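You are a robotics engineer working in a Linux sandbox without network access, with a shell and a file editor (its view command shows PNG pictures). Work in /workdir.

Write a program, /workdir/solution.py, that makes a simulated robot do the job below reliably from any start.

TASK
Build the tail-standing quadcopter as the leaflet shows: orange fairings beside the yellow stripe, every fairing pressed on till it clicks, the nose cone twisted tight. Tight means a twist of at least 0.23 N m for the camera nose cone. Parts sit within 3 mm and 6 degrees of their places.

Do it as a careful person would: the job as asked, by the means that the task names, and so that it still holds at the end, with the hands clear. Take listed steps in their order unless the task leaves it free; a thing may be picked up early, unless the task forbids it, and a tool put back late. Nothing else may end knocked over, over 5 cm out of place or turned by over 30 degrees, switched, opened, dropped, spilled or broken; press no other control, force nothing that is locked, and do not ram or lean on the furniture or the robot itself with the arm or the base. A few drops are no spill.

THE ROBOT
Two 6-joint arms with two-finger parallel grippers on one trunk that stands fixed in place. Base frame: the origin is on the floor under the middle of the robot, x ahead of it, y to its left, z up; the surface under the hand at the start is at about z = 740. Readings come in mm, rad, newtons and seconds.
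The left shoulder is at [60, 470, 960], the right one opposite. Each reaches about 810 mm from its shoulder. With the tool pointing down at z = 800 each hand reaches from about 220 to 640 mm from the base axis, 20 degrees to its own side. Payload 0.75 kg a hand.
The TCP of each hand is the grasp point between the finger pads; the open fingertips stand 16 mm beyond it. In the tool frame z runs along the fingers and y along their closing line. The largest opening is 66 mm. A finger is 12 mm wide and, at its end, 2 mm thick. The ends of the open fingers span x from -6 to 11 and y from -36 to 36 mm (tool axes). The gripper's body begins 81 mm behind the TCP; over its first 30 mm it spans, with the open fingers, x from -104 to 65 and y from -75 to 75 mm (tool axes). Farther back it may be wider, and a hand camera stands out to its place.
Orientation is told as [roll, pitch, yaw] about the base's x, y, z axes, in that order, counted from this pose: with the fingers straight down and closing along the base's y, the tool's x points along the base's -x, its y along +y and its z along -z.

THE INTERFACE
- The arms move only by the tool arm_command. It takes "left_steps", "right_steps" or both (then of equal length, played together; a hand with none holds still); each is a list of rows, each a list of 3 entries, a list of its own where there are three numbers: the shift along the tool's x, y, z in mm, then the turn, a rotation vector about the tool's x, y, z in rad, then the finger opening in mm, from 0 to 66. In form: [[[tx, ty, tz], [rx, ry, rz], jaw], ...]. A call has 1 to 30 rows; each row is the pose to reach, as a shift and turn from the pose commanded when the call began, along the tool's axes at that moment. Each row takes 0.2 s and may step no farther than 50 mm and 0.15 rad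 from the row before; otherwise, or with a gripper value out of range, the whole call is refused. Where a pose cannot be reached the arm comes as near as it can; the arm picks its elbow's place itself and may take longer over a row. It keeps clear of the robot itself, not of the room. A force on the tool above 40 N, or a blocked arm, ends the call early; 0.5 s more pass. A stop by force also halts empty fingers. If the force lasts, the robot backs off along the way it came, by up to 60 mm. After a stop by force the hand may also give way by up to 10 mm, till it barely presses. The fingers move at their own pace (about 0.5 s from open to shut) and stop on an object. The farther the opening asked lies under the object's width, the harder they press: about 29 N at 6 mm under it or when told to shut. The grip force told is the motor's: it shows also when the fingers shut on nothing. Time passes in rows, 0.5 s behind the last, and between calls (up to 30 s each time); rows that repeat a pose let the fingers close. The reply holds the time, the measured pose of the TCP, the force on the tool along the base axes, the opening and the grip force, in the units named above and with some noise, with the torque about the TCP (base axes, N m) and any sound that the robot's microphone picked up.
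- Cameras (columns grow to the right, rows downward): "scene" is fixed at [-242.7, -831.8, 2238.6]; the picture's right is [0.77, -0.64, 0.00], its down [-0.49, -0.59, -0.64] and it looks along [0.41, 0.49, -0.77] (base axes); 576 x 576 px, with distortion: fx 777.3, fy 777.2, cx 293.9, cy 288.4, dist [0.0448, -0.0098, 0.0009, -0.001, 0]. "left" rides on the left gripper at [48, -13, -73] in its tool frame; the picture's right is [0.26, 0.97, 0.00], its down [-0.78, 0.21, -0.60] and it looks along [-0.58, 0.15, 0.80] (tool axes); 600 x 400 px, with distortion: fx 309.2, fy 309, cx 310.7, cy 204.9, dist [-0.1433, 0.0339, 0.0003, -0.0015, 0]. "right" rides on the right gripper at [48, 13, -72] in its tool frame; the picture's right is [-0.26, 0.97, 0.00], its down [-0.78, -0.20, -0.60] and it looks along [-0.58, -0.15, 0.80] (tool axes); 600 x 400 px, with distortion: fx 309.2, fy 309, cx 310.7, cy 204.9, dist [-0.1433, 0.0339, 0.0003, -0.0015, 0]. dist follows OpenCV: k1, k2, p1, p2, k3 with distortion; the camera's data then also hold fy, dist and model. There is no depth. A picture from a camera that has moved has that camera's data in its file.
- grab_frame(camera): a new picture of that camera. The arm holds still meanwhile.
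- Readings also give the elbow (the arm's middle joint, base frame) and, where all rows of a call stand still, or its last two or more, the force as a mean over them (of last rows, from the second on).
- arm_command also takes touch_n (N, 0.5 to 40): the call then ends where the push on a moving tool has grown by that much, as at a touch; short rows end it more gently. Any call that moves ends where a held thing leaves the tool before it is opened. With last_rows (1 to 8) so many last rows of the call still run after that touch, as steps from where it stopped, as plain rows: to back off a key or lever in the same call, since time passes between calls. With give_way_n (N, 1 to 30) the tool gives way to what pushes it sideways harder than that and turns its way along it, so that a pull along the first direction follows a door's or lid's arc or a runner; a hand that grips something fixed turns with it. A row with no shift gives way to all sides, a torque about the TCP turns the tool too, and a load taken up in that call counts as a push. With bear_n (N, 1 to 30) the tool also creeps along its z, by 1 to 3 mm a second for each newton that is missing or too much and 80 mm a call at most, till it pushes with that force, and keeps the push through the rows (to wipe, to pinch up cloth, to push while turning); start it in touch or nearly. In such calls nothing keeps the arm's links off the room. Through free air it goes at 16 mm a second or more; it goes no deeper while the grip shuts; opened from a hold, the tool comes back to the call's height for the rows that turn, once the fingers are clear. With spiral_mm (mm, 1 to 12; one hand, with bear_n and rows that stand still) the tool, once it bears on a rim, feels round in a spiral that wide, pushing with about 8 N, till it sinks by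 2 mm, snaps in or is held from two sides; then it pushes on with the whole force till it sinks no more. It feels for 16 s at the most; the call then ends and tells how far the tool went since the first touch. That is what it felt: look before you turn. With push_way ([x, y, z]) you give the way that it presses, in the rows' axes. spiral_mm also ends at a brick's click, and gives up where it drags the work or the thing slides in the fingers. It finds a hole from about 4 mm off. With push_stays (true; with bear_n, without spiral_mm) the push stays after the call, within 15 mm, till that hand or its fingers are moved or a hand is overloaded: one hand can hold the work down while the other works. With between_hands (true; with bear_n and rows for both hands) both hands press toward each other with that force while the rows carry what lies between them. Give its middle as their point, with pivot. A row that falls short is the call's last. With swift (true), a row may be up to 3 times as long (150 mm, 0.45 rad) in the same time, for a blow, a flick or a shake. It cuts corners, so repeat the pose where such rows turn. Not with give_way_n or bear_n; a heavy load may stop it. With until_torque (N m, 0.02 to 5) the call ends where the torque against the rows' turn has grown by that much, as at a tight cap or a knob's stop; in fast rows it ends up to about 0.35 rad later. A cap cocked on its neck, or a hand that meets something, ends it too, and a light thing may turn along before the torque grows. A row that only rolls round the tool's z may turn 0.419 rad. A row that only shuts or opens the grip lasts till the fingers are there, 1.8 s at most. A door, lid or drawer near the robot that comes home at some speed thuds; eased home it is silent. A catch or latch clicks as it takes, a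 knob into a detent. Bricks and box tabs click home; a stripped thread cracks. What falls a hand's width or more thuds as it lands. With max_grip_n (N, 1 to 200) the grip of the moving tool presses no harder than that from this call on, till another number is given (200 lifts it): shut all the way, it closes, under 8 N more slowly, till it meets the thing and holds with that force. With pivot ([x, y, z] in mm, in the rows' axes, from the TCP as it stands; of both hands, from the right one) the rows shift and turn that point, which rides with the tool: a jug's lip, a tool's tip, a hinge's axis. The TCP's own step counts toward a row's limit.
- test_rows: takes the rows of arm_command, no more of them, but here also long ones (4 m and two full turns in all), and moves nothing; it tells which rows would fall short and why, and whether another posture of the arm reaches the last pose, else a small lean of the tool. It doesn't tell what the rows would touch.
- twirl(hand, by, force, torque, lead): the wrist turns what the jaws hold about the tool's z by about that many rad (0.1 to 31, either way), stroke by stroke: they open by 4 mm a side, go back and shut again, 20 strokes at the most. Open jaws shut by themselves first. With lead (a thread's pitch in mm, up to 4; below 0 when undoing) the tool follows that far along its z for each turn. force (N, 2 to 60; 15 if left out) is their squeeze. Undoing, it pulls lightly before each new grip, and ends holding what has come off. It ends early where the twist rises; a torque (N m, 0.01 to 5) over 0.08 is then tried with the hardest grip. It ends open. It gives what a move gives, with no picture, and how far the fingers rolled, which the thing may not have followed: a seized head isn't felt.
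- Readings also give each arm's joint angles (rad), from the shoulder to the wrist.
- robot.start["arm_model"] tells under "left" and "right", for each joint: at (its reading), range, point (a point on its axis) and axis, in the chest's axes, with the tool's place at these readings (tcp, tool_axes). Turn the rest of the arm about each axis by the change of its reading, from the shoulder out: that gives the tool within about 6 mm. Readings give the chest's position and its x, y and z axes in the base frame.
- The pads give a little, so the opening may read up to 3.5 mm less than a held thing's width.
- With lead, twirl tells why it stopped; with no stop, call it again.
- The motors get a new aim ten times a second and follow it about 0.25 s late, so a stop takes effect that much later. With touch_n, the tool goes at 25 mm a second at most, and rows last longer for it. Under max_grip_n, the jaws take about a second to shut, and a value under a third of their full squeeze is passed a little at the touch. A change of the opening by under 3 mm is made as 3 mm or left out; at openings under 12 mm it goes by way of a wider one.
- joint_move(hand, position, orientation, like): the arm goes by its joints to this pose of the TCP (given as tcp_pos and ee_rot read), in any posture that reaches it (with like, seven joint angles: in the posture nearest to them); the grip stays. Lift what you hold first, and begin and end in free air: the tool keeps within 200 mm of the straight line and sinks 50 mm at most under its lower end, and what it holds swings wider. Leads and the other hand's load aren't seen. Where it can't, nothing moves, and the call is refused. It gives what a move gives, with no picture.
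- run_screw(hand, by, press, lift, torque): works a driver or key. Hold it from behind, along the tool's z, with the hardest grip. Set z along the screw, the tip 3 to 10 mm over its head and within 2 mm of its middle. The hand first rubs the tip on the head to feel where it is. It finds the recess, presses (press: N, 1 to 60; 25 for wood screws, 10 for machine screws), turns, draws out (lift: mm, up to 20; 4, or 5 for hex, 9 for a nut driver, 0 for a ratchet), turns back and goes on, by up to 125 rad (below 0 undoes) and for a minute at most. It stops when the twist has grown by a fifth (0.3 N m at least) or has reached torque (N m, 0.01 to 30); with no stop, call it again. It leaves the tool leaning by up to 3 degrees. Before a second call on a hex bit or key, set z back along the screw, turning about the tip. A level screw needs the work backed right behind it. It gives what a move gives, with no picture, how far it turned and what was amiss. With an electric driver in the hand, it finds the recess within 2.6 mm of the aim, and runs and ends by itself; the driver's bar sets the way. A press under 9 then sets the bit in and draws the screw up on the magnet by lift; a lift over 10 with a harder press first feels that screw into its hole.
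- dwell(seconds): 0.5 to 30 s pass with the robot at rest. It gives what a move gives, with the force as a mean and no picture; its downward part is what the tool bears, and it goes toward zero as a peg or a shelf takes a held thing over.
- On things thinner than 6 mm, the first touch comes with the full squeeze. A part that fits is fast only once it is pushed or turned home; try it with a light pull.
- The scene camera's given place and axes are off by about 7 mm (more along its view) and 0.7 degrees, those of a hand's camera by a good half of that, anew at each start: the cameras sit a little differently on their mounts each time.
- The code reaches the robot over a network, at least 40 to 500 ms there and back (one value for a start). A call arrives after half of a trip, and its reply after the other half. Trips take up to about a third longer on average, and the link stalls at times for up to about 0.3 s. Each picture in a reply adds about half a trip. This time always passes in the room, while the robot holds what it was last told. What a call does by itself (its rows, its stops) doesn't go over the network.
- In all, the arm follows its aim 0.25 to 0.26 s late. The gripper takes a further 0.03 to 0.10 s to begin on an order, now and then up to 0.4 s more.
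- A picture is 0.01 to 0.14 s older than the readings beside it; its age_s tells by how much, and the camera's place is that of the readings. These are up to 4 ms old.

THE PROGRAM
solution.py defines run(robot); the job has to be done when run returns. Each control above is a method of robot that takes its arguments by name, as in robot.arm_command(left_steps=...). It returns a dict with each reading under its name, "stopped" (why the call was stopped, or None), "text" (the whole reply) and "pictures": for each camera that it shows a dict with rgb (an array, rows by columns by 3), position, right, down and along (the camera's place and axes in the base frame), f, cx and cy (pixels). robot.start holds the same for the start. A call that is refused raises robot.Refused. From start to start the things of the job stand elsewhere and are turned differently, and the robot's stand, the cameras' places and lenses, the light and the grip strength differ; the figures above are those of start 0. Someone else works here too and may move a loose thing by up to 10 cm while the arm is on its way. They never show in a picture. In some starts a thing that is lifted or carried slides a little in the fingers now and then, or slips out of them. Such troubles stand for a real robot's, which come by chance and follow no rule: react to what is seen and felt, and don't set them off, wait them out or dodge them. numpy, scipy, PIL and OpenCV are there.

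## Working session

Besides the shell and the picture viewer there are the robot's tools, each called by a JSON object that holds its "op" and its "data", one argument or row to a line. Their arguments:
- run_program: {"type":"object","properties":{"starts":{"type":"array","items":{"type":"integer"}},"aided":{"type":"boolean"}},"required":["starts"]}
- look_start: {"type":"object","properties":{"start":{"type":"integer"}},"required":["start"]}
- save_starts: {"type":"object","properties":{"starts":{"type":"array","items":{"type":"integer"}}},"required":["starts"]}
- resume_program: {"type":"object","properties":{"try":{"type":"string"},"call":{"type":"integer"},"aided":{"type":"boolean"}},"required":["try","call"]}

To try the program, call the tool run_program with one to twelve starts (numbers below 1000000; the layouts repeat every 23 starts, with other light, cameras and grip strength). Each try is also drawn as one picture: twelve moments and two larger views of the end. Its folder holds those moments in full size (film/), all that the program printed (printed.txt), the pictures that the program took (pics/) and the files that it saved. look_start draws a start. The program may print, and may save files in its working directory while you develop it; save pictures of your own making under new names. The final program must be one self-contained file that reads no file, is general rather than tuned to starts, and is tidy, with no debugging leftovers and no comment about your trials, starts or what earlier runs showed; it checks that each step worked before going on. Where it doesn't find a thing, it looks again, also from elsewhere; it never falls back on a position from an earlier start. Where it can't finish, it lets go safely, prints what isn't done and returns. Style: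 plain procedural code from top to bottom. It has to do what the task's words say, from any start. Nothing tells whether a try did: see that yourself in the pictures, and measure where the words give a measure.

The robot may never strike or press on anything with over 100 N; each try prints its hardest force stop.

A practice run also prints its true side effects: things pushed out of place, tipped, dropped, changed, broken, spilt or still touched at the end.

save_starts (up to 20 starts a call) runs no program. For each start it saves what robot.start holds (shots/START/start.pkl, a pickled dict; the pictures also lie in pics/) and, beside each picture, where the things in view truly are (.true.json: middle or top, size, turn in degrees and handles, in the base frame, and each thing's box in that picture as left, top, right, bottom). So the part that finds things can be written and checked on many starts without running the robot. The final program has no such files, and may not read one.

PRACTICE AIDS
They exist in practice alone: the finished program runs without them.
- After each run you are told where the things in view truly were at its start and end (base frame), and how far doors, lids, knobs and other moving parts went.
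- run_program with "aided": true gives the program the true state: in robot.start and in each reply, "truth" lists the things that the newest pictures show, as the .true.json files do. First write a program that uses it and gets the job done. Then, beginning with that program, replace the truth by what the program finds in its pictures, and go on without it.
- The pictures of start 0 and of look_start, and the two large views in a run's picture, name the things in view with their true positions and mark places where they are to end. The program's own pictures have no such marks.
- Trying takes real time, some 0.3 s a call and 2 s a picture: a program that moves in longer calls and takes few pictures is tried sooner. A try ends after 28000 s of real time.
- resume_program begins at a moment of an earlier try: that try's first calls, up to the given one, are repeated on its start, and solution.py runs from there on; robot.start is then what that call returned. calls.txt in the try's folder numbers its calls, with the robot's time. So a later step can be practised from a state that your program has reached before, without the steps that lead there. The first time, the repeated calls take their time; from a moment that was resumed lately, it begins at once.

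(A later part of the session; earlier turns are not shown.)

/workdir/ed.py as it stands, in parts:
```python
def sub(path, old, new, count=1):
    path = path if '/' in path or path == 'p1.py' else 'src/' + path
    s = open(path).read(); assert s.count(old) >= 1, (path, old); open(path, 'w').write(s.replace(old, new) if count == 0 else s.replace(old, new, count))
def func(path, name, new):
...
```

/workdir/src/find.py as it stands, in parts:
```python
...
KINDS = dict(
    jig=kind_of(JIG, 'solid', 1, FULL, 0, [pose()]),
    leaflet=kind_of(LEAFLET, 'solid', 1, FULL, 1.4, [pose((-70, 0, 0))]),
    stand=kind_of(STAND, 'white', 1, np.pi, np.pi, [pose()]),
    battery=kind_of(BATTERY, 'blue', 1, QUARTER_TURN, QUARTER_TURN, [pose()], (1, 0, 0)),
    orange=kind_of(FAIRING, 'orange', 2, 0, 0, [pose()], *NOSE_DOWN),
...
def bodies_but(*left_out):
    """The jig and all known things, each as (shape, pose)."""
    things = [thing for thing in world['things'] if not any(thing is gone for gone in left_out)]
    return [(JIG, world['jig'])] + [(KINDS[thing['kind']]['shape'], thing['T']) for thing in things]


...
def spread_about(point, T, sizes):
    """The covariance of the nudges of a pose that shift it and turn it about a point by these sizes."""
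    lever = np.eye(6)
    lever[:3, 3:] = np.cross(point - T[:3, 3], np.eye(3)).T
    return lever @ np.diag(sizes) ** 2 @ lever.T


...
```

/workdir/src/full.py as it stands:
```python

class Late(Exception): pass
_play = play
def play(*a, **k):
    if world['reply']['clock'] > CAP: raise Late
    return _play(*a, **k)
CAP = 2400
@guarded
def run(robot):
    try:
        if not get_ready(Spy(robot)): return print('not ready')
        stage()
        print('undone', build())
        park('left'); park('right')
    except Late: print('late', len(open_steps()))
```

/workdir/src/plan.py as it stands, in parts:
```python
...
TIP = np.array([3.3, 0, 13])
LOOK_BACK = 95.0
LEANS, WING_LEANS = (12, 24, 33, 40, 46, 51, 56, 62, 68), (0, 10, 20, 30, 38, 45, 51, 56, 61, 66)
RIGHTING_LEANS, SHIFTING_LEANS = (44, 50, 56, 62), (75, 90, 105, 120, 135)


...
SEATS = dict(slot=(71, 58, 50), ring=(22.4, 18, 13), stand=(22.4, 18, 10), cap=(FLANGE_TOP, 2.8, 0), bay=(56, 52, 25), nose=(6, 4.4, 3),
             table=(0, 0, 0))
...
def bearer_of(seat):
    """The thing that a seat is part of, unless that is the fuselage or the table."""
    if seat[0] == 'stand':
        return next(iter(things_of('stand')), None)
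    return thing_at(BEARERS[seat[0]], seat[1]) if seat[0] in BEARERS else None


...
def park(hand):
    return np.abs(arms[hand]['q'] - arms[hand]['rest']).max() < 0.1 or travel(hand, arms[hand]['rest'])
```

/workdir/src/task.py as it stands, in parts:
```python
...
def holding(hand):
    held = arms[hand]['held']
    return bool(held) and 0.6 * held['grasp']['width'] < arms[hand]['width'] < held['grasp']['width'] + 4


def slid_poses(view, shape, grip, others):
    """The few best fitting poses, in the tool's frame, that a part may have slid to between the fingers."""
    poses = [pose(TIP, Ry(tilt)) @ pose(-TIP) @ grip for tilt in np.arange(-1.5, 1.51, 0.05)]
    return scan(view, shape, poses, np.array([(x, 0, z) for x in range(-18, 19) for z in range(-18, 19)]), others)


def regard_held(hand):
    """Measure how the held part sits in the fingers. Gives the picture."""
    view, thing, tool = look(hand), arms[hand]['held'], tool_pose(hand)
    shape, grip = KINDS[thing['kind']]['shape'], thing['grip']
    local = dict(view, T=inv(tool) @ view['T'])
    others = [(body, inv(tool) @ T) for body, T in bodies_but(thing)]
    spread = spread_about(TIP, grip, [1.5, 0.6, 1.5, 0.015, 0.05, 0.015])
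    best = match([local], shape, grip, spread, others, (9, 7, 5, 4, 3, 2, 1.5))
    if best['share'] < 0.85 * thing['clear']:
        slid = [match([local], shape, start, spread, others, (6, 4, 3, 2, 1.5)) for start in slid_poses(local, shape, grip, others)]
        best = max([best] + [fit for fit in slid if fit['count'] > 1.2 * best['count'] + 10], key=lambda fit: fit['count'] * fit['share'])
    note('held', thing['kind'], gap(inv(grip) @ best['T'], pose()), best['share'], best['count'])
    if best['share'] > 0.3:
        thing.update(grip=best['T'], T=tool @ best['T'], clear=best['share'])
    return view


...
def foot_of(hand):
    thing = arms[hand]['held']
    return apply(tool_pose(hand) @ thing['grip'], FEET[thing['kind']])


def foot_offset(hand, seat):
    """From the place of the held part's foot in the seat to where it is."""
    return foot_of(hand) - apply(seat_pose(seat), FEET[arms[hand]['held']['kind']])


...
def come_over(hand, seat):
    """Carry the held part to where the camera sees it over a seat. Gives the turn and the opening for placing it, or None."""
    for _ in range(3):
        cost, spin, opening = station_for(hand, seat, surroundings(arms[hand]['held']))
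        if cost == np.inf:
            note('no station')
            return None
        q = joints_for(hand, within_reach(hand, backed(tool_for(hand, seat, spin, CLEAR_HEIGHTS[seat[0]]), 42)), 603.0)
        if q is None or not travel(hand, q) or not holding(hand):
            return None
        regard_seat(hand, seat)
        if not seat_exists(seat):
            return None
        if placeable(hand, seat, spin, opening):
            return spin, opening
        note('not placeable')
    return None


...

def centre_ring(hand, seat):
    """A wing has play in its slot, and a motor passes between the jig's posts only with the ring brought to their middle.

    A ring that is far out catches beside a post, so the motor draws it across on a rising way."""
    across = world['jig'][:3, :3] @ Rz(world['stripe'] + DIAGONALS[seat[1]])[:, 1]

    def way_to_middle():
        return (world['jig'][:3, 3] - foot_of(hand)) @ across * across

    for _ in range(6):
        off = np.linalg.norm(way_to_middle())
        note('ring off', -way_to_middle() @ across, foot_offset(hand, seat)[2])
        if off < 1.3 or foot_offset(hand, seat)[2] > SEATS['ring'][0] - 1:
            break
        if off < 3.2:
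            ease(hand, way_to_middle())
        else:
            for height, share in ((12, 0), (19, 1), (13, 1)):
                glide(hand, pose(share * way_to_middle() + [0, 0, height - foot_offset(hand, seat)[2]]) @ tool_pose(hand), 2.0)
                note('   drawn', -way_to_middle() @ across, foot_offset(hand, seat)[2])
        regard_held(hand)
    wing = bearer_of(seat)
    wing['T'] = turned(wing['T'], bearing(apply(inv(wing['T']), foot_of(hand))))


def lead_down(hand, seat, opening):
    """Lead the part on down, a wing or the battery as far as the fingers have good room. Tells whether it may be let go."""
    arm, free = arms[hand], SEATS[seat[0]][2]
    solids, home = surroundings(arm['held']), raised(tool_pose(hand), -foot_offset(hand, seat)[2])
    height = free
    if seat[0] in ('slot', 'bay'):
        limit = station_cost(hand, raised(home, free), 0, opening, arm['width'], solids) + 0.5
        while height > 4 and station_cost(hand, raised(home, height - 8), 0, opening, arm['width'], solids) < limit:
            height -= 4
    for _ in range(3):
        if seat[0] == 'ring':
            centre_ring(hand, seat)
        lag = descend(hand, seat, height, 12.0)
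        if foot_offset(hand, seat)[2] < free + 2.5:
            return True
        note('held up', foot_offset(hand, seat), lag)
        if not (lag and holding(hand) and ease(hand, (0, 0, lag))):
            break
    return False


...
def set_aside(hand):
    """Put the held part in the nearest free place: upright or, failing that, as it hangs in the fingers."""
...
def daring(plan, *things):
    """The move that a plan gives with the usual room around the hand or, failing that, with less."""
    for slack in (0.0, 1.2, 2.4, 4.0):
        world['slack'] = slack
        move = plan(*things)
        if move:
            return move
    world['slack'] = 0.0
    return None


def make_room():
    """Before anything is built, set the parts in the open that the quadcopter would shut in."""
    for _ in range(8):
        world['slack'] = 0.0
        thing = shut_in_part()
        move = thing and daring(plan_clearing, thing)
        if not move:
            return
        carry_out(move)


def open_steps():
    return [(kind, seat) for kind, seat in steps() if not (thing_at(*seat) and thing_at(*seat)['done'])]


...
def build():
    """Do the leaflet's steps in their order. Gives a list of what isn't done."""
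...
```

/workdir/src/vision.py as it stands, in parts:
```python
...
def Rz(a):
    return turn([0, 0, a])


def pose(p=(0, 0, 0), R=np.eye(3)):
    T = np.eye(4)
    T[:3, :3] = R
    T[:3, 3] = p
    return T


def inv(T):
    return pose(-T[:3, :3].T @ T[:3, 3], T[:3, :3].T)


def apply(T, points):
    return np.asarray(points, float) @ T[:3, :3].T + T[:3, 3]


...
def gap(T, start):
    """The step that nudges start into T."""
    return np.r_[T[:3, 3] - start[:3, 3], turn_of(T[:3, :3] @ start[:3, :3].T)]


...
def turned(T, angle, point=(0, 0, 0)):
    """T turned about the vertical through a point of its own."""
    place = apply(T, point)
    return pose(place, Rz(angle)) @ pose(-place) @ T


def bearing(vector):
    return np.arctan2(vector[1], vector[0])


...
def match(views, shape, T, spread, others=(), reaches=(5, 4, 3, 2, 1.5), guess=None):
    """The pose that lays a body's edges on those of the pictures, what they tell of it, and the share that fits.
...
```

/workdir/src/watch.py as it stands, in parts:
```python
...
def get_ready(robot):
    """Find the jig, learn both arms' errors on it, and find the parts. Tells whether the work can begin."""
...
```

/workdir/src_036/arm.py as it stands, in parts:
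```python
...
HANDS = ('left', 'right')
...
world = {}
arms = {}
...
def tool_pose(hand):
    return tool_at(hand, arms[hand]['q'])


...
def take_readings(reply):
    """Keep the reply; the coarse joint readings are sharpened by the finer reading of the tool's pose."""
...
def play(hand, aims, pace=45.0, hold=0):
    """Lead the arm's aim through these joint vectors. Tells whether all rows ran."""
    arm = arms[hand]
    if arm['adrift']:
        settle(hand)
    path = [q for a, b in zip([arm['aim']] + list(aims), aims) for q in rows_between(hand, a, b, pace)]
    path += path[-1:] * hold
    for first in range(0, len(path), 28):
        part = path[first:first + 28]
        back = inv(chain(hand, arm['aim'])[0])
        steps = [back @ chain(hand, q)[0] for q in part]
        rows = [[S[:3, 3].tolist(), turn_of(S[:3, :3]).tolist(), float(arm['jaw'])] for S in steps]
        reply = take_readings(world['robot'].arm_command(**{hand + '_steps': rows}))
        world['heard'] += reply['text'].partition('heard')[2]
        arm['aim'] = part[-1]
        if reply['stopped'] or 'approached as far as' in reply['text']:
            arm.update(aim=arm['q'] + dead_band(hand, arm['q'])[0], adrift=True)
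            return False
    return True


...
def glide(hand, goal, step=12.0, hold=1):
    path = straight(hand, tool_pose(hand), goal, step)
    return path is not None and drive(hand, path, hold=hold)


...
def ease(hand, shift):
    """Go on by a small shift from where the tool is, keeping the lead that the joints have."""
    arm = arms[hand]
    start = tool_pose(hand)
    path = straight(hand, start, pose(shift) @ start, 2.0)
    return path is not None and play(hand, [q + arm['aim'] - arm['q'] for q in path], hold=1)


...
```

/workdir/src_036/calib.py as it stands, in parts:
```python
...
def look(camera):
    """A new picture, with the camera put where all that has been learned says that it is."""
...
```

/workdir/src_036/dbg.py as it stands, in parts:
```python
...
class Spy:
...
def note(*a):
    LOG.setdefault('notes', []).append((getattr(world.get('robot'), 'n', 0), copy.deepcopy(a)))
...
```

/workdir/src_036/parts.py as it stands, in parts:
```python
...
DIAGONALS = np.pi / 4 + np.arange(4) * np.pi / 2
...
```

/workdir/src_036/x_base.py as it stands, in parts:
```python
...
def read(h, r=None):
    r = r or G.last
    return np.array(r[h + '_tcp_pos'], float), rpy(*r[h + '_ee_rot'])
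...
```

```bash
cd /workdir && cat > edit10.py <<'EOF'
from ed import *
func('task.py', 'regard_held', '''
def outdoes(fit, rival):
    """Whether a fit is so much better than its rival that it is to be believed; the farther off it lies, the better it must be."""
    off = gap(fit['T'], rival['T'])
    near = np.linalg.norm(off[:3]) < 2.5 and np.linalg.norm(off[3:]) < 0.06
    return fit['count'] > (1.2 if near else 1.5) * rival['count'] + 10 and (near or fit['share'] > 0.42)


def regard_held(hand):
    """Measure how the held part sits in the fingers. Gives the picture."""
    view, thing, tool = look(hand), arms[hand]['held'], tool_pose(hand)
    shape, grip = KINDS[thing['kind']]['shape'], thing['grip']
    local = dict(view, T=inv(tool) @ view['T'])
    others = [(body, inv(tool) @ T) for body, T in bodies_but(thing)]
    spread = spread_about(TIP, grip, [1.5, 0.6, 1.5, 0.015, 0.05, 0.015])
    best = match([local], shape, grip, spread, others, (9, 7, 5, 4, 3, 2, 1.5))
    if best['share'] < 0.85 * thing['clear']:
        slid = [match([local], shape, start, spread, others, (6, 4, 3, 2, 1.5)) for start in slid_poses(local, shape, grip, others)]
        best = max([best] + [fit for fit in slid if outdoes(fit, best)], key=lambda fit: fit['count'] * fit['share'])
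    note('held', thing['kind'], gap(inv(grip) @ best['T'], pose()), best['share'], best['count'])
    if best['share'] > 0.3:
        thing.update(grip=best['T'], T=tool @ best['T'], clear=max(best['share'], 0.9 * thing['clear']))
    return view
''')
func('task.py', 'centre_ring', '''
def centre_ring(hand, seat):
    """A wing has play in its slot, and a motor passes between the jig's posts only with the ring brought to their middle.

    A ring that is far out catches beside a post, so the motor draws it across on a rising way. Tells whether the way is free."""
    across = world['jig'][:3, :3] @ Rz(world['stripe'] + DIAGONALS[seat[1]])[:, 1]

    def way_to_middle():
        return (world['jig'][:3, 3] - foot_of(hand)) @ across * across

    for tries in range(6):
        off = np.linalg.norm(way_to_middle())
        note('ring off', -way_to_middle() @ across, foot_offset(hand, seat)[2])
        if off < 1.3 or foot_offset(hand, seat)[2] > SEATS['ring'][0] - 1:
            break
        if off < 3.2:
            ease(hand, way_to_middle())
        else:
            for height, share in ((12, 0), (19 + min(tries, 3), 1), (13, 1)):
                glide(hand, pose(share * way_to_middle() + [0, 0, height - foot_offset(hand, seat)[2]]) @ tool_pose(hand), 2.0)
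                note('   drawn', -way_to_middle() @ across, foot_offset(hand, seat)[2])
        regard_held(hand)
    wing = bearer_of(seat)
    wing['T'] = turned(wing['T'], bearing(apply(inv(wing['T']), foot_of(hand))))
    return np.linalg.norm(way_to_middle()) < 2.8 or foot_offset(hand, seat)[2] < 8
''')
sub('task.py', '''        if seat[0] == 'ring':
            centre_ring(hand, seat)
''', '''        if seat[0] == 'ring' and not centre_ring(hand, seat):
            break
''')
EOF
python3 edit10.py && cat src/find.py && cat src/parts.py | head -140
```

```text
# ---------------------------------------------------------------- finding things by colour and outline

def corners_of(shape):
    return np.vstack([hull[3] for hull in shape['hulls']])


def resting(shape, up):
    """The pose in which a body rests on the table, with its middle over the origin and this direction of its own upward."""
    up = unit(np.array(up, float))
    across = unit(np.cross(up, [1e-6, 0, 1]))
    R = np.array([np.cross(across, up), across, up])
    return pose([*-(R @ middle_of(shape))[:2], -(corners_of(shape) @ up).min()], R)


def is_lying(T):
    return T[2, 2] < 0.7


def stuffing_of(shape):
    """Points spread evenly through the inside of a body."""
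    corners = corners_of(shape)
    points = np.random.default_rng(0).uniform(corners.min(0), corners.max(0), (20000, 3))
    inside = [(points @ planes[:, :3].T + planes[:, 3]).max(1) < -1 for planes, _, _, _ in shape['hulls']]
    return points[np.any(inside, 0)][:200]


def kind_of(shape, tint, count, period, span, standing, *fallen):
    """period is the turn after which it looks the same (0: any), and span the range of turns in which its outline is sought.
    standing lists its upright pose on the table, and fallen the directions of its own that point up when it has fallen over."""
    shape['stuffing'] = stuffing_of(shape)
    return dict(shape=shape, tint=tint, count=count, period=period, span=span, rests=standing + [resting(shape, up) for up in fallen])


FULL, QUARTER_TURN = 2 * np.pi, np.pi / 2
NOSE_DOWN = [(np.cos(tilt), 0, -np.sin(tilt)) for tilt in (0.15, 0.5, 0.85, 1.2)]
KINDS = dict(
    jig=kind_of(JIG, 'solid', 1, FULL, 0, [pose()]),
    leaflet=kind_of(LEAFLET, 'solid', 1, FULL, 1.4, [pose((-70, 0, 0))]),
    stand=kind_of(STAND, 'white', 1, np.pi, np.pi, [pose()]),
    battery=kind_of(BATTERY, 'blue', 1, QUARTER_TURN, QUARTER_TURN, [pose()], (1, 0, 0)),
    orange=kind_of(FAIRING, 'orange', 2, 0, 0, [pose()], *NOSE_DOWN),
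    cone=kind_of(CONE, 'dark', 1, FULL, 0, [pose()], (1, 0, -0.31)),
    white=kind_of(FAIRING, 'white', 2, 0, 0, [pose()], *NOSE_DOWN),
    wing=kind_of(WING, 'dark', 4, FULL, FULL, [pose((-45, 0, 0))], (0.169, 1, 0), (0.169, -1, 0)),
    motor=kind_of(MOTOR, 'solid', 4, 0, 0, [], (1, 0, 0.143), (0, 0, -1)))
TABLE_X, TABLE_Y = (240, 900), (-640, 560)
WORK_SPACE = new_shape()
add_hull(WORK_SPACE, list(itertools.product(TABLE_X, TABLE_Y, (0, 80))))


def table_grid(step):
    return np.array([(x, y, world['jig'][2, 3]) for x in np.arange(*TABLE_X, step) for y in np.arange(*TABLE_Y, step)])


def above(value, level, width):
    return np.clip((value - level) / width + 0.5, 0, 1)


def tints(view):
    """For each colour that matters, how well every pixel has it; colours are judged against that of the table."""
    if 'tints' not in view:
        level = np.log(view['tone'] + 4)
        points = table_grid(15)
        points = points[in_picture(view, pixels_of(view, points)) & ~hidden(points, view['T'][:3, 3], bodies_but(), 2.0)]
        table = sample(level, pixels_of(view, points)[None])[0] if len(points) else np.zeros((0, 3))
        table = table[table[:, 0] - table[:, 2] < -0.12]
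        colours = world.setdefault(('table', view['camera']), [])
        if len(table) >= (200 if colours else 20):
            colours.append(np.median(table, 0))
        level -= np.median(colours or [np.log([85, 100, 112])], 0).astype(np.float32)
        light, warmth = level.mean(2), level[..., 0] - level[..., 2]
        lime = level[..., 1] - (level[..., 0] + level[..., 2]) / 2
        dark = above(warmth - 3 * lime - 0.15 * light, 0.24, 0.16) * above(-light, 0.2, 0.2)
        dark *= above(-warmth, -0.36, 0.12) * above(warmth, -0.2, 0.15)
        white = above(warmth, 0.17, 0.12) * above(-warmth, -0.7, 0.2) * above(light + 4 * lime, -0.65, 0.3)
        view['tints'] = dict(dark=dark, white=white, solid=np.maximum(dark, above(warmth, 0.14, 0.12)),
                             orange=above(warmth, 0.9, 0.3), blue=above(-warmth, 0.2, 0.15),
                             yellow=above(warmth, 0.9, 0.3) * above(lime, 0.12, 0.1))
    return view['tints']


def things_of(*kinds):
    return [thing for thing in world['things'] if thing['kind'] in kinds]


def thing_at(*seat):
    return next((thing for thing in world['things'] if thing['seat'] == seat), None)


def add_thing(kind, T, seat=None):
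    """seat is None on the table, misses lists the holds with which a move failed, done tells that it is fitted for good,
    and clarity is that of the picture in which it was last measured."""
    world['things'].append(dict(kind=kind, T=T, seat=seat, misses=[], done=False, clarity=0.0))
    return world['things'][-1]


def forget(*gone):
    world['things'] = [thing for thing in world['things'] if not any(thing is lost for lost in gone)]


def is_known(thing):
    return any(thing is known for known in world['things'])


def missing(kind):
    return KINDS[kind]['count'] - len(things_of(kind))


def bodies_but(*left_out):
    """The jig and all known things, each as (shape, pose)."""
    things = [thing for thing in world['things'] if not any(thing is gone for gone in left_out)]
    return [(JIG, world['jig'])] + [(KINDS[thing['kind']]['shape'], thing['T']) for thing in things]


def on_level(view, pixel, height):
    """The point at this height that a pixel shows."""
    eye, ray = view['T'][:3, 3], view['T'][:3, :3] @ rays_of(view['lens'], pixel)[0]
    return eye + ray * (height - eye[2]) / min(ray[2], -1e-3)


def colour_maps(view, kind, others):
    """What each pixel is worth inside a thing's outline, and what it costs just outside."""
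    free = view['free'] & (cv2.dilate(cover(view, others), np.ones((3, 3), np.uint8)) == 0)
    if view['camera'] == 'scene':
        free &= cover(view, [(WORK_SPACE, pose((0, 0, world['jig'][2, 3])))]) > 0
    tint = tints(view)[KINDS[kind]['tint']] * free
    return np.dstack([2 * tint - free, tint]).astype(np.float32)


def slide(view, shape, poses, maps, reach, size=16):
    """Slide each pose across the table by up to reach mm. Gives the best fit of an outline to the colours, and its pose."""
    middle = apply(poses[0], middle_of(shape))
    centre = pixels_of(view, middle)
    shapes = [outlines(view, shape, T) for T in poses]
    if not all(shapes):
        return -1.0, poses[0]
    zoom = size / max(np.abs(polygon - centre).max() for polygons in shapes for polygon in polygons)
    half, rim = size + size // 8, np.ones((size // 4 + 1,) * 2, np.uint8)
    steps = int(reach * zoom * view['lens']['f'] / apply(inv(view['T']), middle)[2] + 0.7)
    patch = cv2.warpAffine(maps, np.c_[zoom * np.eye(2), half + steps - zoom * centre], (2 * (half + steps) + 1,) * 2)
    gain, loss = cv2.split(patch)
    best = (-np.inf,)
    for T, polygons in zip(poses, shapes):
        inside = filled([(polygon - centre) * zoom + half for polygon in polygons], (2 * half + 1,) * 2).astype(np.float32)
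        around = cv2.dilate(inside, rim) - inside
        score = (cv2.matchTemplate(gain, inside / inside.sum(), cv2.TM_CCORR)
                 - cv2.matchTemplate(loss, around / around.sum(), cv2.TM_CCORR))
        if score.max() > best[0]:
            best = score.max(), T, np.array(np.unravel_index(score.argmax(), score.shape))[::-1] - steps
    return best[0], pose(on_level(view, centre + best[2] / zoom, middle[2]) - middle) @ best[1]


def search(view, kind, rests, others):
    """Poses on the table at which the picture may show a thing of this kind beside the other bodies, with their scores."""
    shape = KINDS[kind]['shape']
    maps = colour_maps(view, kind, others)
    middle, extent = middle_of(shape), max(hull[2] for hull in shape['hulls'])
    step = max(60.0, 0.6 * extent)
    seen = cv2.integral(maps[..., 1])
    found = []
    for rest in rests:
        span = FULL if is_lying(rest) else KINDS[kind]['span']
        yaws = np.arange(-span / 2, span / 2 + 0.01, np.pi / 9)
        for cell in table_grid(step):
            X = apply(inv(view['T']), cell + [0, 0, apply(rest, middle)[2]])
            if X[2] < max(50.0, 0.7 * np.hypot(X[0], X[1])):
                continue
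            scale, centre = view['lens']['f'] / X[2], project(view['lens'], X)
            (u0, v0), (u1, v1) = np.clip([centre - 0.6 * step * scale, centre + 0.6 * step * scale], 0, maps.shape[1::-1]).astype(int)
            if seen[v1, u1] + seen[v0, u0] - seen[v0, u1] - seen[v1, u0] < 0.3 * (min(extent, 0.6 * step) * scale) ** 2:
                continue
            score, T = slide(view, shape, [pose(cell, Rz(yaw)) @ rest for yaw in yaws], maps, 0.6 * step)
            for fine in (0.15, 0.06):
                if score > 0.1:
                    spins = [0] if len(yaws) == 1 else fine * np.array([0, -1, 1, -2, 2])
                    score, T = slide(view, shape, [turned(T, spin, middle) for spin in spins], maps, 0.3 * extent, 32)
            x, y, _ = apply(T, middle)
            if score > 0.2 and TABLE_X[0] < x < TABLE_X[1] and TABLE_Y[0] < y < TABLE_Y[1]:
                found.append((score, T))
    best = []
    for score, T in sorted(found, key=lambda entry: -entry[0]):
        if all(np.abs(gap(T, better) / [4, 4, 4, 0.1, 0.1, 0.1]).max() > 1 for _, better in best):
            best.append((score, T))
    return best[:8 * len(rests)]


def sharpness(view, T):
    """Pixels to the millimetre at a pose."""
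    return view['lens']['f'] / np.linalg.norm(T[:3, 3] - view['T'][:3, 3])


def showing(view, shape, T, others):
    """The pixels at which points spread through a body show, and what share of those points they are."""
    points = apply(T, shape['stuffing'])
    X = apply(inv(view['T']), points)
    pixels = project(view['lens'], X)
    seen = np.flatnonzero((X[:, 2] > 0.6 * np.hypot(X[:, 0], X[:, 1])) & in_picture(view, pixels, 1))
    seen = seen[~hidden(points[seen], view['T'][:3, 3], others, 0.5)]
    return pixels[seen].round().astype(int), len(seen) / len(points)


def clarity(view, T, shown):
    """How well a picture tells a thing's place on the table: from near, from above and unhidden."""
    return sharpness(view, T) * unit(view['T'][:3, 3] - T[:3, 3])[2] * shown


def colour_share(view, kind, pixels):
    return tints(view)[KINDS[kind]['tint']][pixels[:, 1], pixels[:, 0]].mean() if len(pixels) else 0.0


def spread_about(point, T, sizes):
    """The covariance of the nudges of a pose that shift it and turn it about a point by these sizes."""
    lever = np.eye(6)
    lever[:3, 3:] = np.cross(point - T[:3, 3], np.eye(3)).T
    return lever @ np.diag(sizes) ** 2 @ lever.T


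def measure(view, kind, T, others, shift=4.0, spin=0.1, rise=0.7):
    """Lay a resting thing's edges on the picture. Adds how much of it shows, and how much of that has its colour."""
    shape = KINDS[kind]['shape']
    if is_lying(T):
        rock = 0.15 if shape is FAIRING else 0.05
        spread = spread_about(apply(T, middle_of(shape)), T, [shift, shift, rise + 0.5, rock, rock, 1.5 * spin])
    else:
        spread = np.diag([shift, shift, rise, 0.002, 0.002, spin if KINDS[kind]['period'] else 1e-4]) ** 2
    far = np.clip((1.5 * max(shift, rise) + 1) * sharpness(view, T), 2.5, 9)
    fit = match([view], shape, T, spread, others, np.geomspace(far, 1.5, 5))
    pixels, fit['shown'] = showing(view, shape, fit['T'], others)
    fit['colour'] = colour_share(view, kind, pixels)
    return fit


def evidence(fit):
    """The edge samples that fit, less a part of those that don't."""
    return fit['count'] * (1.4 - 0.4 / max(fit['share'], 0.01))


def best_guess(view, kind, others):
    """The best fit of a thing of this kind on the table beside the other bodies, or None. Only close pictures show fallen things."""
    shape, close, found = KINDS[kind]['shape'], view['camera'] in HANDS and world['ready'], []
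    for score, T in search(view, kind, [rest for rest in KINDS[kind]['rests'] if close or not is_lying(rest)], others):
        if not is_lying(T) or clarity(view, T, 1.0) > 0.5:
            fit = measure(view, kind, T, others, 10.0 if kind == 'leaflet' else 4.0)
            fit['worth'] = score + fit['share'] * min(1, 0.5 + fit['shown']) - 0.15 * (is_lying(T) and kind != 'motor')
            sound = fit['share'] > 0.45 and fit['colour'] > 0.55 and fit['worth'] > 0.85
            if sound and gaps(balls_in(shape, fit['T']), solids_of(others)).min() > -7:
                found.append(fit)
    best = max(found, key=lambda fit: fit['worth'], default=None)
    if best and shape is FAIRING:
        rivals = [fit for fit in found if np.linalg.norm((fit['T'] - best['T'])[:3] @ [*middle_of(shape), 1]) < 25]
        return max(rivals, key=lambda fit: evidence(fit) + 40 * fit['worth'])
    return best


def discover(view, kind):
    """Add the thing of this kind that the picture shows best among those not yet known. Tells whether there is one."""
    fit = best_guess(view, kind, bodies_but())
    if fit:
        add_thing(kind, fit['T']).update(view=view, fit=fit, clarity=0.5 * clarity(view, fit['T'], fit['shown']))
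        note('found', view['camera'], kind, fit['T'][:3, 3], fit['T'][:3, 2], fit['worth'], fit['share'])
    return fit is not None


# ---------------------------------------------------------------- the parts, in mm

FUSELAGE_TOP, SHOULDER_RING, SLOT_FLOOR, BAY_FLOOR, RAIL_PLACE = 137.0, 131.0, 66.0, 81.0, 17.88
RING_PLACE, RING_HEIGHT, FLANGE_TOP, MOTOR_FOOT = 72.1, 11.9, 5.37, -22.4
STAND_HEIGHT, STAND_SEATS = 38.0, (-81, -27, 27, 81)
DIAGONALS = np.pi / 4 + np.arange(4) * np.pi / 2
LENS = pose((-19.9, 0, 62.35), Ry(-1.19))


def fuselage_shape():
    """The origin is on the table under its axis and the stripe faces -x."""
    shape = new_shape()
    add_hull(shape, [(26 * np.cos(a), 26 * np.sin(a), z) for a in np.arange(8) * np.pi / 4 for z in (6, 66)])
    add_lathe(shape, [(27.9, 66.2), (27.9, SHOULDER_RING)])
    add_lathe(shape, [(24.63, SHOULDER_RING), (24.63, FUSELAGE_TOP)])
    neck, head = 2.85, 5.89
    mouth, flank = np.sqrt(24.63 ** 2 - neck ** 2), np.sqrt(27.9 ** 2 - neck ** 2)
    half_slot = [(mouth, neck), (22.43, neck), (22.43, head), (17.6, head)]
    for angle in DIAGONALS:
        T = pose(R=Rz(angle))
        add_lines(shape, [(x, y, FUSELAGE_TOP) for x, y in half_slot] + [(x, -y, FUSELAGE_TOP) for x, y in half_slot[::-1]], T, step=1.2)
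        add_lines(shape, [(14.05, -14.05, FUSELAGE_TOP), (14.05, 14.05, FUSELAGE_TOP)], T)
        for side in (-1, 1):
            add_lines(shape, [(flank, neck * side, SHOULDER_RING), (flank, neck * side, SLOT_FLOOR + 1)], T)
        for radius, z in ((24.63, FUSELAGE_TOP), (27.9, SHOULDER_RING)):
            add_arc(shape, radius, z, T, np.arcsin(neck / radius), np.pi / 2 - np.arcsin(neck / radius))
    add_lines(shape, [(-27.44, y, z) for y, z in ((-6.44, 71.1), (6.44, 71.1), (6.44, 126.6), (-6.44, 126.6))], closed=True)
    return shape


def jig_shape():
    """The fuselage with the plate and the posts around it."""
    shape = fuselage_shape()
    add_arc(shape, 106.95, 6.1, step=4)
    add_hull(shape, [(106 * np.cos(a), 106 * np.sin(a), z) for a in np.arange(20) * np.pi / 10 for z in (0, 6)])
    for angle in DIAGONALS:
        for side in (-1, 1):
            add_box(shape, (84.23, 95.67), sorted((13.04 * side, 18.52 * side)), (6.1, 65.5), pose(R=Rz(angle)), 2.5, foot=False)
        add_arc(shape, 1.48, 8.1, pose(Rz(angle - np.pi / 4) @ [91.85, 0, 0]))
    return shape


def wing_shape():
    """The origin is under the back of the rail and x runs toward the ring."""
    shape = new_shape()
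    head, neck, height = 5.58, 2.63, 64.0
    half_rail = [(10.63, neck), (4.26, neck), (4.26, head), (0, head)]
    add_lines(shape, [(x, y, height) for x, y in half_rail] + [(x, -y, height) for x, y in half_rail[::-1]], step=1.2)
    for x, y in itertools.product((0, 4.26), (-head, head)):
        add_lines(shape, [(x, y, 4), (x, y, height)])
    toe = [(x, y, 0) for x in (0.85, 3.4) for y in (-3.35, 3.35)]
    add_lines(shape, [(0, -head, 4), toe[0], toe[1], (0, head, 4)], step=1.2)
    add_hull(shape, toe + list(itertools.product((0, 4.26), (-head, head), (4, height))))
    add_hull(shape, list(itertools.product((4.26, 10.63), (-neck, neck), (0, height))))
    a = np.arange(128) * np.pi / 64
    up, across = np.cos(a), np.sin(a) * (1 - 0.06 * np.cos(a) + 0.46 * np.cos(a) ** 2)
    root = np.c_[10.63 + 0 * a, 6.41 * across, 32.2 * (1 + up)]
    tip = np.c_[53.82 + 0 * a, 6.0 * across, 17.3 * (1 + up)]
    add_loft(shape, root, tip)
    add_lines(shape, root[::2], closed=True, step=9)
    add_lines(shape, tip[::3], closed=True, step=9)
    T = pose((RING_PLACE, 0, 0))
    add_lathe(shape, [(17.48, 0), (17.48, RING_HEIGHT)], T)
    for radius, z in ((17.48, 0), (17.48, RING_HEIGHT), (11.77, RING_HEIGHT)):
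        add_arc(shape, radius, z, T)
    return shape


def bullet_shape(radius, bore, shoulder, height):
    shape = new_shape()
    a = np.linspace(0, np.pi / 2, 14)[:-1]
    add_lathe(shape, [(radius, 0)] + list(zip(radius * np.cos(a) ** 1.1, shoulder + (height - shoulder) * np.sin(a))) + [(0.01, height)])
    add_arc(shape, radius, 0)
    add_arc(shape, bore, 0)
    return shape


def cone_shape():
    """The lens looks toward -x."""
    shape = bullet_shape(27.7, 25.1, 30.7, 76.1)
    add_arc(shape, 7.72, 0, LENS)
    add_arc(shape, 4.73, 0, LENS)
    add_lathe(shape, [(7.72, -4), (7.72, 0)], LENS)
    return shape


def battery_shape():
    shape = new_shape()
    add_box(shape, (-13.65, 13.65), (-13.65, 13.65), (0, 73.6))
    add_lines(shape, [(-13.65, -13.65, 6.2), (13.65, -13.65, 6.2), (13.65, 13.65, 6.2), (-13.65, 13.65, 6.2)], closed=True)
    return shape


def motor_shape():
    """The origin is in the plane on which the flange rests."""
    shape = new_shape()
    add_lathe(shape, [(14.2, 0), (14.2, 4.57), (13.4, FLANGE_TOP)])
    add_lathe(shape, [(6.98, FLANGE_TOP), (6.98, 17.0), (6.18, 17.8)])
    for radius, z in ((14.2, 0), (14.2, 4.57), (6.98, FLANGE_TOP), (6.98, 17.0)):
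        add_arc(shape, radius, z)
    add_lathe(shape, [(11.0, MOTOR_FOOT), (11.0, 0)])
    add_lathe(shape, [(2.5, -31), (2.5, MOTOR_FOOT)])
    add_arc(shape, 11.0, MOTOR_FOOT)
    add_arc(shape, 11.0, -14.06)
    return shape


def stand_shape():
    shape = new_shape()
    add_box(shape, (-109.8, 109.8), (-23.9, 23.9), (33, STAND_HEIGHT), step=3)
    for ends in ((-109.6, -102), (102, 109.6)):
        add_box(shape, ends, (-30, 30), (0, 33), step=3)
    return shape


def leaflet_shape():
    """The origin is under the middle of the sheet's lower edge, and the sheet leans back toward x."""
    shape = new_shape()
    sheet = [(0, -210, 1), (0, 210, 1), (139, 210, 264), (139, -210, 264)]
    add_lines(shape, sheet, closed=True, step=6)
    add_hull(shape, sheet + [(x + 4, y, z - 1) for x, y, z in sheet])
    add_hull(shape, [(x, y, z) for y in (-150, 150) for x, z in ((6, 0), (193, 0), (100, 175))])
    return shape


FUSELAGE, JIG, WING = fuselage_shape(), jig_shape(), wing_shape()
FAIRING, CONE, BATTERY, MOTOR = bullet_shape(17.55, 14.7, 19.7, 42.0), cone_shape(), battery_shape(), motor_shape()
STAND, LEAFLET = stand_shape(), leaflet_shape()
```

```bash
cd /workdir && cat > edit11.py <<'EOF'
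from ed import *
sub('arm.py', '''        reply = take_readings(world['robot'].arm_command(**{hand + '_steps': rows}))
''', '''        try:
            reply = take_readings(world['robot'].arm_command(**{hand + '_steps': rows}))
        except world['robot'].Refused:
            return False
''')
sub('task.py', '''    for _ in range(3):
        if holding(hand):
            set_aside(hand)
''', '''    for slack in SLACKS:
        if holding(hand):
            world['slack'] = max(world['slack'], slack)
            set_aside(hand)
''')
sub('task.py', "    for slack in (0.0, 1.2, 2.4, 4.0):", "    for slack in SLACKS:")
sub('plan.py', "LOOK_BACK = 95.0\n", "LOOK_BACK = 95.0\n# By how many mm the room that is wanted around the hand is cut down, step by step, where there is no other way.\nSLACKS = (0.0, 1.2, 2.4, 4.0)\n")
s = open('src/task.py').read().rstrip('\n')
s += '''


def run(robot):
    undone = build() if get_ready(robot) else ['the whole job, as the jig with the fuselage was not found']
    for hand in HANDS:
        park(hand)
    print('Not done: ' + '; '.join(undone) if undone else 'The quadcopter is built.')
'''
open('src/task.py', 'w').write(s)
open('src/full.py', 'w').write('''class Late(Exception): pass
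_play = play
def play(*a, **k):
    if world['reply']['clock'] > CAP: raise Late
    return _play(*a, **k)
CAP = 2600
_run = run
@guarded
def run(robot):
    try: _run(Spy(robot))
    except Late: print('late', len(open_steps()))
''')
EOF
python3 edit11.py && sed -i 's/^    make_room()$/    stage()\n    make_room()/' src/task.py && ./mk.sh dbg.py full.py && python3 lint.py | grep -v "unused local"; grep -n "def wrap" -A4 src/vision.py; tail -30 src/task.py
```

```text
unused: ['D', 'checkpoint', 'finger_shape', 'os', 'restore', 'sys', 'tag', 'truth', 'wrap']
70:def wrap(angle, period=2 * np.pi):
71-    return (angle + period / 2) % period - period / 2
72-
73-
74-# ---------------------------------------------------------------- shapes

def advance(kind, seat):
    """Make one move toward filling a seat. Tells whether there is hope for it."""
    move = plan_step(kind, seat)
    if move:
        carry_out(move)
        return True
    lacking = missing(kind)
    seek(kind, world['jig'][:3, 3])
    return missing(kind) < lacking


def build():
    """Do the leaflet's steps in their order. Gives a list of what isn't done."""
    stage()
    make_room()
    for _ in range(70):
        if not (open_steps() and advance(*open_steps()[0])):
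            break
        stage()
    if open_steps():
        return ['%s in %s %d' % (kind, *seat) for kind, seat in open_steps()]
    return [] if tighten(thing_at('nose', 0)) else ['twisting the nose cone tight']


def run(robot):
    undone = build() if get_ready(robot) else ['the whole job, as the jig with the fuselage was not found']
    for hand in HANDS:
        park(hand)
    print('Not done: ' + '; '.join(undone) if undone else 'The quadcopter is built.')
```

```bash
cd /workdir && python3 -c "
from ed import *
func('vision.py','wrap','')" && ./mk.sh dbg.py full.py && python3 lint.py | grep -v "unused local"; cp -r src src_040
```

```text
unused: ['D', 'checkpoint', 'finger_shape', 'os', 'restore', 'sys', 'tag', 'truth']
```

{"op": "run_program", "data": {
  "starts": [148,151,150,159,155,145,153,138,139,140,141,142]
}}

```text
start 148: the program ran to its end; ended at 1375 s after 687 calls; force stops 0; side effects: none; picture: runs/040_start148/film.png
truly, at the start (base frame, mm): wing middle [599.0, 149.0, 772.0], turned 15.0 degrees; wing motor middle [427.0, -219.0, 771.0], turned -18.0 degrees; wing middle [429.0, 264.0, 772.0], turned -26.0 degrees; wing motor middle [410.0, -271.0, 771.0], turned -18.0 degrees; wing middle [612.0, 235.0, 772.0], turned 34.0 degrees; wing motor middle [394.0, -322.0, 771.0], turned -18.0 degrees; wing middle [541.0, 383.0, 772.0], turned -10.0 degrees; wing motor middle [377.0, -374.0, 771.0], turned -18.0 degrees; blue battery middle [704.0, -122.0, 777.0], turned -55.0 degrees; white fairing middle [512.0, -146.0, 761.0], turned 29.0 degrees; white fairing middle [512.0, -258.0, 761.0], turned -14.0 degrees; orange fairing middle [576.0, -147.0, 761.0], turned -14.0 degrees; orange fairing middle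 [585.0, -248.0, 761.0], turned 22.0 degrees; camera nose cone middle [713.0, -216.0, 778.0], turned -93.0 degrees; motor stand middle [402.0, -296.0, 759.0], turned -108.0 degrees; striped fuselage middle [525.0, 0.0, 812.0], turned -90.0 degrees
truly, at the end (base frame, mm): wing middle [569.0, -44.0, 838.0], turned -45.0 degrees; wing middle [481.0, 45.0, 838.0], turned 134.0 degrees; wing motor middle [589.0, 63.0, 811.0], turned -56.0 degrees; wing middle [481.0, -44.0, 838.0], turned -135.0 degrees; wing middle [570.0, 44.0, 838.0], turned 44.0 degrees; wing motor middle [462.0, -63.0, 811.0], turned 60.0 degrees; blue battery middle [525.0, 0.0, 858.0], turned -45.0 degrees; white fairing middle [589.0, 63.0, 839.0], turned 172.0 degrees; white fairing middle [588.0, -64.0, 839.0], turned -21.0 degrees; orange fairing middle [462.0, -64.0, 839.0], turned 16.0 degrees; orange fairing middle [462.0, 64.0, 839.0], turned -143.0 degrees; camera nose cone middle [525.0, 0.0, 909.0], turned -88.0 degrees; motor stand middle [400.0, -296.0, 759.0], turned -108.0 degrees
The quadcopter is built.
real 2424 {'joint_move': 2, 'arm_command': 1445, 'grab_frame': 357, 'dwell': 29}

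start 151: the program ran to its end; ended at 1283 s after 624 calls; force stops 0; side effects: none; picture: runs/040_start151/film.png
truly, at the start (base frame, mm): wing middle [493.0, 153.0, 772.0], turned -12.0 degrees; wing motor middle [445.0, -209.0, 771.0], turned 17.0 degrees; wing middle [628.0, 124.0, 772.0], turned -31.0 degrees; wing motor middle [461.0, -261.0, 771.0], turned 17.0 degrees; wing middle [419.0, 246.0, 772.0], turned 18.0 degrees; wing motor middle [476.0, -312.0, 771.0], turned 17.0 degrees; wing middle [426.0, 380.0, 772.0], turned 2.0 degrees; wing motor middle [492.0, -364.0, 771.0], turned 17.0 degrees; blue battery middle [645.0, -152.0, 777.0], turned -73.0 degrees; white fairing middle [478.0, -132.0, 761.0], turned 23.0 degrees; white fairing middle [656.0, -367.0, 761.0], turned -23.0 degrees; orange fairing middle [577.0, -169.0, 761.0], turned 14.0 degrees; orange fairing middle [564.0, -297.0, 761.0], turned 4.0 degrees; camera nose cone middle [639.0, -279.0, 778.0], turned -89.0 degrees; striped fuselage middle [525.0, 0.0, 812.0], turned -90.0 degrees; motor stand middle [469.0, -287.0, 759.0], turned -73.0 degrees
truly, at the end (base frame, mm): wing middle [569.0, -44.0, 838.0], turned -45.0 degrees; wing motor middle [589.0, 64.0, 811.0], turned -128.0 degrees; wing middle [480.0, -44.0, 838.0], turned -136.0 degrees; wing motor middle [588.0, -64.0, 811.0], turned 13.0 degrees; wing middle [569.0, 44.0, 838.0], turned 45.0 degrees; wing middle [481.0, 45.0, 838.0], turned 135.0 degrees; wing motor middle [462.0, 64.0, 811.0], turned 44.0 degrees; blue battery middle [525.0, 0.0, 858.0], turned -46.0 degrees; white fairing middle [589.0, 64.0, 839.0], turned 37.0 degrees; white fairing middle [588.0, -64.0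, 839.0], turned -9.0 degrees; orange fairing middle [461.0, -63.0, 839.0], turned -85.0 degrees; orange fairing middle [462.0, 64.0, 839.0], turned -102.0 degrees; camera nose cone middle [525.0, 0.0, 909.0], turned -105.0 degrees
The quadcopter is built.
real 2348 {'joint_move': 2, 'arm_command': 1375, 'grab_frame': 225, 'dwell': 24}

start 150: the simulator could not run this start; take another

start 159: the program ran to its end; ended at 1481 s after 655 calls; force stops 0; side effects: none; picture: runs/040_start159/film.png
truly, at the start (base frame, mm): wing middle [426.0, 155.0, 772.0], turned -8.0 degrees; wing motor middle [461.0, -124.0, 771.0], turned -32.0 degrees; wing middle [586.0, 194.0, 772.0], turned 8.0 degrees; wing motor middle [433.0, -169.0, 771.0], turned -32.0 degrees; wing middle [455.0, 233.0, 772.0], turned 17.0 degrees; wing motor middle [404.0, -215.0, 771.0], turned -32.0 degrees; wing middle [438.0, 386.0, 772.0], turned 36.0 degrees; wing motor middle [376.0, -261.0, 771.0], turned -32.0 degrees; blue battery middle [692.0, -82.0, 777.0], turned -24.0 degrees; white fairing middle [538.0, -230.0, 761.0], turned -11.0 degrees; white fairing middle [553.0, -390.0, 761.0], turned 6.0 degrees; orange fairing middle [565.0, -163.0, 761.0], turned 23.0 degrees; orange fairing middle [477.0, -346.0, 761.0], turned 4.0 degrees; camera nose cone middle [661.0, -254.0, 778.0], turned -75.0 degrees; striped fuselage middle [525.0, 0.0, 812.0], turned -90.0 degrees; motor stand middle [419.0, -192.0, 759.0], turned -122.0 degrees
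truly, at the end (base frame, mm): wing middle [569.0, -44.0, 838.0], turned -45.0 degrees; wing middle [570.0, 44.0, 838.0], turned 44.0 degrees; wing motor middle [589.0, 63.0, 811.0], turned -58.0 degrees; wing middle [481.0, 44.0, 838.0], turned 135.0 degrees; wing motor middle [461.0, 64.0, 811.0], turned -7.0 degrees; wing middle [481.0, -44.0, 838.0], turned -135.0 degrees; white fairing middle [589.0, 63.0, 839.0], turned 164.0 degrees; white fairing middle [589.0, -64.0, 839.0], turned -173.0 degrees; orange fairing middle [461.0, 63.0, 839.0], turned -59.0 degrees; orange fairing middle [461.0, -63.0, 839.0], turned -34.0 degrees; camera nose cone middle [525.0, 0.0, 909.0], turned -93.0 degrees
The quadcopter is built.
real 2567 {'joint_move': 2, 'arm_command': 1566, 'grab_frame': 250, 'dwell': 25}

start 155: the simulator could not run this start; take another

start 145: the simulator could not run this start; take another

start 153: the program ran to its end; ended at 1745 s after 816 calls; force stops 1, the hardest at 40 N; side effects: none; picture: runs/040_start153/film.png
truly, at the start (base frame, mm): wing middle [435.0, 144.0, 772.0], turned 25.0 degrees; wing middle [479.0, 215.0, 772.0], turned 5.0 degrees; wing motor middle [369.0, -235.0, 771.0], turned 38.0 degrees; wing middle [434.0, 296.0, 772.0], turned -32.0 degrees; wing motor middle [401.0, -277.0, 771.0], turned 38.0 degrees; wing middle [463.0, 405.0, 772.0], turned -15.0 degrees; wing motor middle [434.0, -320.0, 771.0], turned 38.0 degrees; blue battery middle [638.0, -175.0, 777.0], turned -69.0 degrees; white fairing middle [654.0, -122.0, 761.0], turned 3.0 degrees; white fairing middle [639.0, -361.0, 761.0], turned 34.0 degrees; orange fairing middle [637.0, -53.0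, 761.0], turned -34.0 degrees; orange fairing middle [573.0, -223.0, 761.0], turned 16.0 degrees; camera nose cone middle [688.0, -260.0, 778.0], turned -57.0 degrees; striped fuselage middle [525.0, 0.0, 812.0], turned -90.0 degrees
truly, at the end (base frame, mm): wing middle [570.0, 44.0, 838.0], turned 45.0 degrees; wing middle [569.0, -45.0, 838.0], turned -46.0 degrees; wing middle [480.0, -44.0, 838.0], turned -135.0 degrees; wing middle [480.0, 44.0, 838.0], turned 135.0 degrees; white fairing middle [589.0, 63.0, 839.0], turned 82.0 degrees; white fairing middle [588.0, -64.0, 839.0], turned 175.0 degrees; orange fairing middle [461.0, -64.0, 839.0], turned -19.0 degrees; camera nose cone middle [525.0, 0.0, 909.0], turned -90.0 degrees; motor stand middle [385.0, -256.0, 759.0], turned -53.0 degrees
The quadcopter is built.
real 2939 {'joint_move': 3, 'arm_command': 1835, 'grab_frame': 309, 'dwell': 35}

start 138: the program ran to its end; ended at 1494 s after 633 calls; force stops 0; side effects: none; picture: runs/040_start138/film.png
truly, at the start (base frame, mm): wing middle [564.0, 131.0, 772.0], turned 19.0 degrees; wing motor middle [451.0, -175.0, 771.0], turned -38.0 degrees; wing middle [473.0, 229.0, 772.0], turned -7.0 degrees; wing motor middle [418.0, -218.0, 771.0], turned -38.0 degrees; wing middle [404.0, 320.0, 772.0], turned -17.0 degrees; wing motor middle [385.0, -260.0, 771.0], turned -38.0 degrees; wing middle [532.0, 406.0, 772.0], turned -8.0 degrees; wing motor middle [352.0, -303.0, 771.0], turned -38.0 degrees; blue battery middle [682.0, -196.0, 777.0], turned -67.0 degrees; white fairing middle [612.0, -233.0, 761.0], turned 1.0 degrees; white fairing middle [625.0, -387.0, 761.0], turned -30.0 degrees; orange fairing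 middle [551.0, -174.0, 761.0], turned 14.0 degrees; orange fairing middle [546.0, -271.0, 761.0], turned 6.0 degrees; camera nose cone middle [686.0, -299.0, 778.0], turned -77.0 degrees; motor stand middle [402.0, -239.0, 759.0], turned -128.0 degrees; striped fuselage middle [525.0, 0.0, 812.0], turned -90.0 degrees
truly, at the end (base frame, mm): wing middle [480.0, -44.0, 838.0], turned -135.0 degrees; wing middle [569.0, -44.0, 838.0], turned -45.0 degrees; wing middle [569.0, 44.0, 838.0], turned 45.0 degrees; wing middle [481.0, 45.0, 838.0], turned 134.0 degrees; wing motor middle [461.0, -63.0, 811.0], turned 35.0 degrees; white fairing middle [588.0, 64.0, 839.0], turned 54.0 degrees; white fairing middle [588.0, -64.0, 839.0], turned -1.0 degrees; orange fairing middle [461.0, -63.0, 839.0], turned 66.0 degrees; orange fairing middle [462.0, 64.0, 839.0], turned -107.0 degrees; camera nose cone middle [525.0, 0.0, 909.0], turned -90.0 degrees
The quadcopter is built.
real 2546 {'joint_move': 2, 'arm_command': 1537, 'grab_frame': 253, 'dwell': 32}

start 139: the simulator could not run this start; take another

start 140: the program ran to its end; ended at 1268 s after 622 calls; force stops 0; side effects: none; picture: runs/040_start140/film.png
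truly, at the start (base frame, mm): wing middle [558.0, 116.0, 772.0], turned 1.0 degrees; wing motor middle [366.0, -72.0, 771.0], turned 15.0 degrees; wing middle [553.0, 206.0, 772.0], turned 18.0 degrees; wing motor middle [380.0, -124.0, 771.0], turned 15.0 degrees; wing middle [455.0, 301.0, 772.0], turned -3.0 degrees; wing motor middle [394.0, -176.0, 771.0], turned 15.0 degrees; wing middle [653.0, 295.0, 772.0], turned 30.0 degrees; wing motor middle [408.0, -228.0, 771.0], turned 15.0 degrees; blue battery middle [652.0, -194.0, 777.0], turned -31.0 degrees; white fairing middle [512.0, -179.0, 761.0], turned -35.0 degrees; white fairing middle [487.0, -312.0, 761.0], turned 13.0 degrees; orange fairing middle [610.0, -89.0, 761.0], turned -12.0 degrees; orange fairing middle [507.0, -242.0, 761.0], turned 9.0 degrees; camera nose cone middle [698.0, -263.0, 778.0], turned -80.0 degrees; motor stand middle [387.0, -150.0, 759.0], turned -75.0 degrees; striped fuselage middle [525.0, 0.0, 812.0], turned -90.0 degrees
truly, at the end (base frame, mm): wing middle [481.0, -44.0, 838.0], turned -135.0 degrees; wing middle [481.0, 44.0, 838.0], turned 135.0 degrees; wing middle [570.0, 43.0, 838.0], turned 44.0 degrees; white fairing middle [590.0, 63.0, 839.0], turned 131.0 degrees; white fairing middle [589.0, -63.0, 839.0], turned -9.0 degrees; orange fairing middle [462.0, -64.0, 839.0], turned -152.0 degrees; orange fairing middle [462.0, 64.0, 839.0], turned -117.0 degrees; camera nose cone middle [525.0, 0.0, 909.0], turned -92.0 degrees
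The quadcopter is built.
real 2315 {'joint_move': 1, 'arm_command': 1341, 'grab_frame': 214, 'dwell': 22}

start 141: the simulator could not run this start; take another

start 142: the program ran to its end; ended at 1462 s after 639 calls; force stops 0; side effects: none; picture: runs/040_start142/film.png
truly, at the start (base frame, mm): wing middle [468.0, 154.0, 772.0], turned -32.0 degrees; wing motor middle [382.0, -145.0, 771.0], turned 11.0 degrees; wing middle [546.0, 243.0, 772.0], turned 7.0 degrees; wing motor middle [393.0, -198.0, 771.0], turned 11.0 degrees; wing middle [514.0, 309.0, 772.0], turned -4.0 degrees; wing motor middle [403.0, -251.0, 771.0], turned 11.0 degrees; wing middle [519.0, 402.0, 772.0], turned 7.0 degrees; wing motor middle [414.0, -304.0, 771.0], turned 11.0 degrees; blue battery middle [633.0, -116.0, 777.0], turned -31.0 degrees; white fairing middle [624.0, -238.0, 761.0], turned -10.0 degrees; white fairing middle [692.0, -352.0, 761.0], turned 18.0 degrees; orange fairing middle [541.0, -186.0, 761.0], turned -6.0 degrees; orange fairing middle [568.0, -260.0, 761.0], turned 4.0 degrees; camera nose cone middle [722.0, -230.0, 778.0], turned -85.0 degrees; motor stand middle [398.0, -225.0, 759.0], turned -79.0 degrees; striped fuselage middle [525.0, 0.0, 812.0], turned -90.0 degrees
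truly, at the end (base frame, mm): wing middle [481.0, -45.0, 838.0], turned -135.0 degrees; wing middle [570.0, 44.0, 838.0], turned 45.0 degrees; wing middle [569.0, -45.0, 838.0], turned -46.0 degrees; wing middle [480.0, 44.0, 838.0], turned 135.0 degrees; wing motor middle [461.0, -65.0, 811.0], turned -19.0 degrees; white fairing middle [589.0, 63.0, 839.0], turned 0.0 degrees; white fairing middle [588.0, -64.0, 839.0], turned 129.0 degrees; orange fairing middle [461.0, -64.0, 839.0], turned -26.0 degrees; orange fairing middle [461.0, 63.0, 839.0], turned -106.0 degrees; camera nose cone middle [525.0, 0.0, 909.0], turned -90.0 degrees
The quadcopter is built.
real 2532 {'joint_move': 1, 'arm_command': 1549, 'grab_frame': 252, 'dwell': 25}
```

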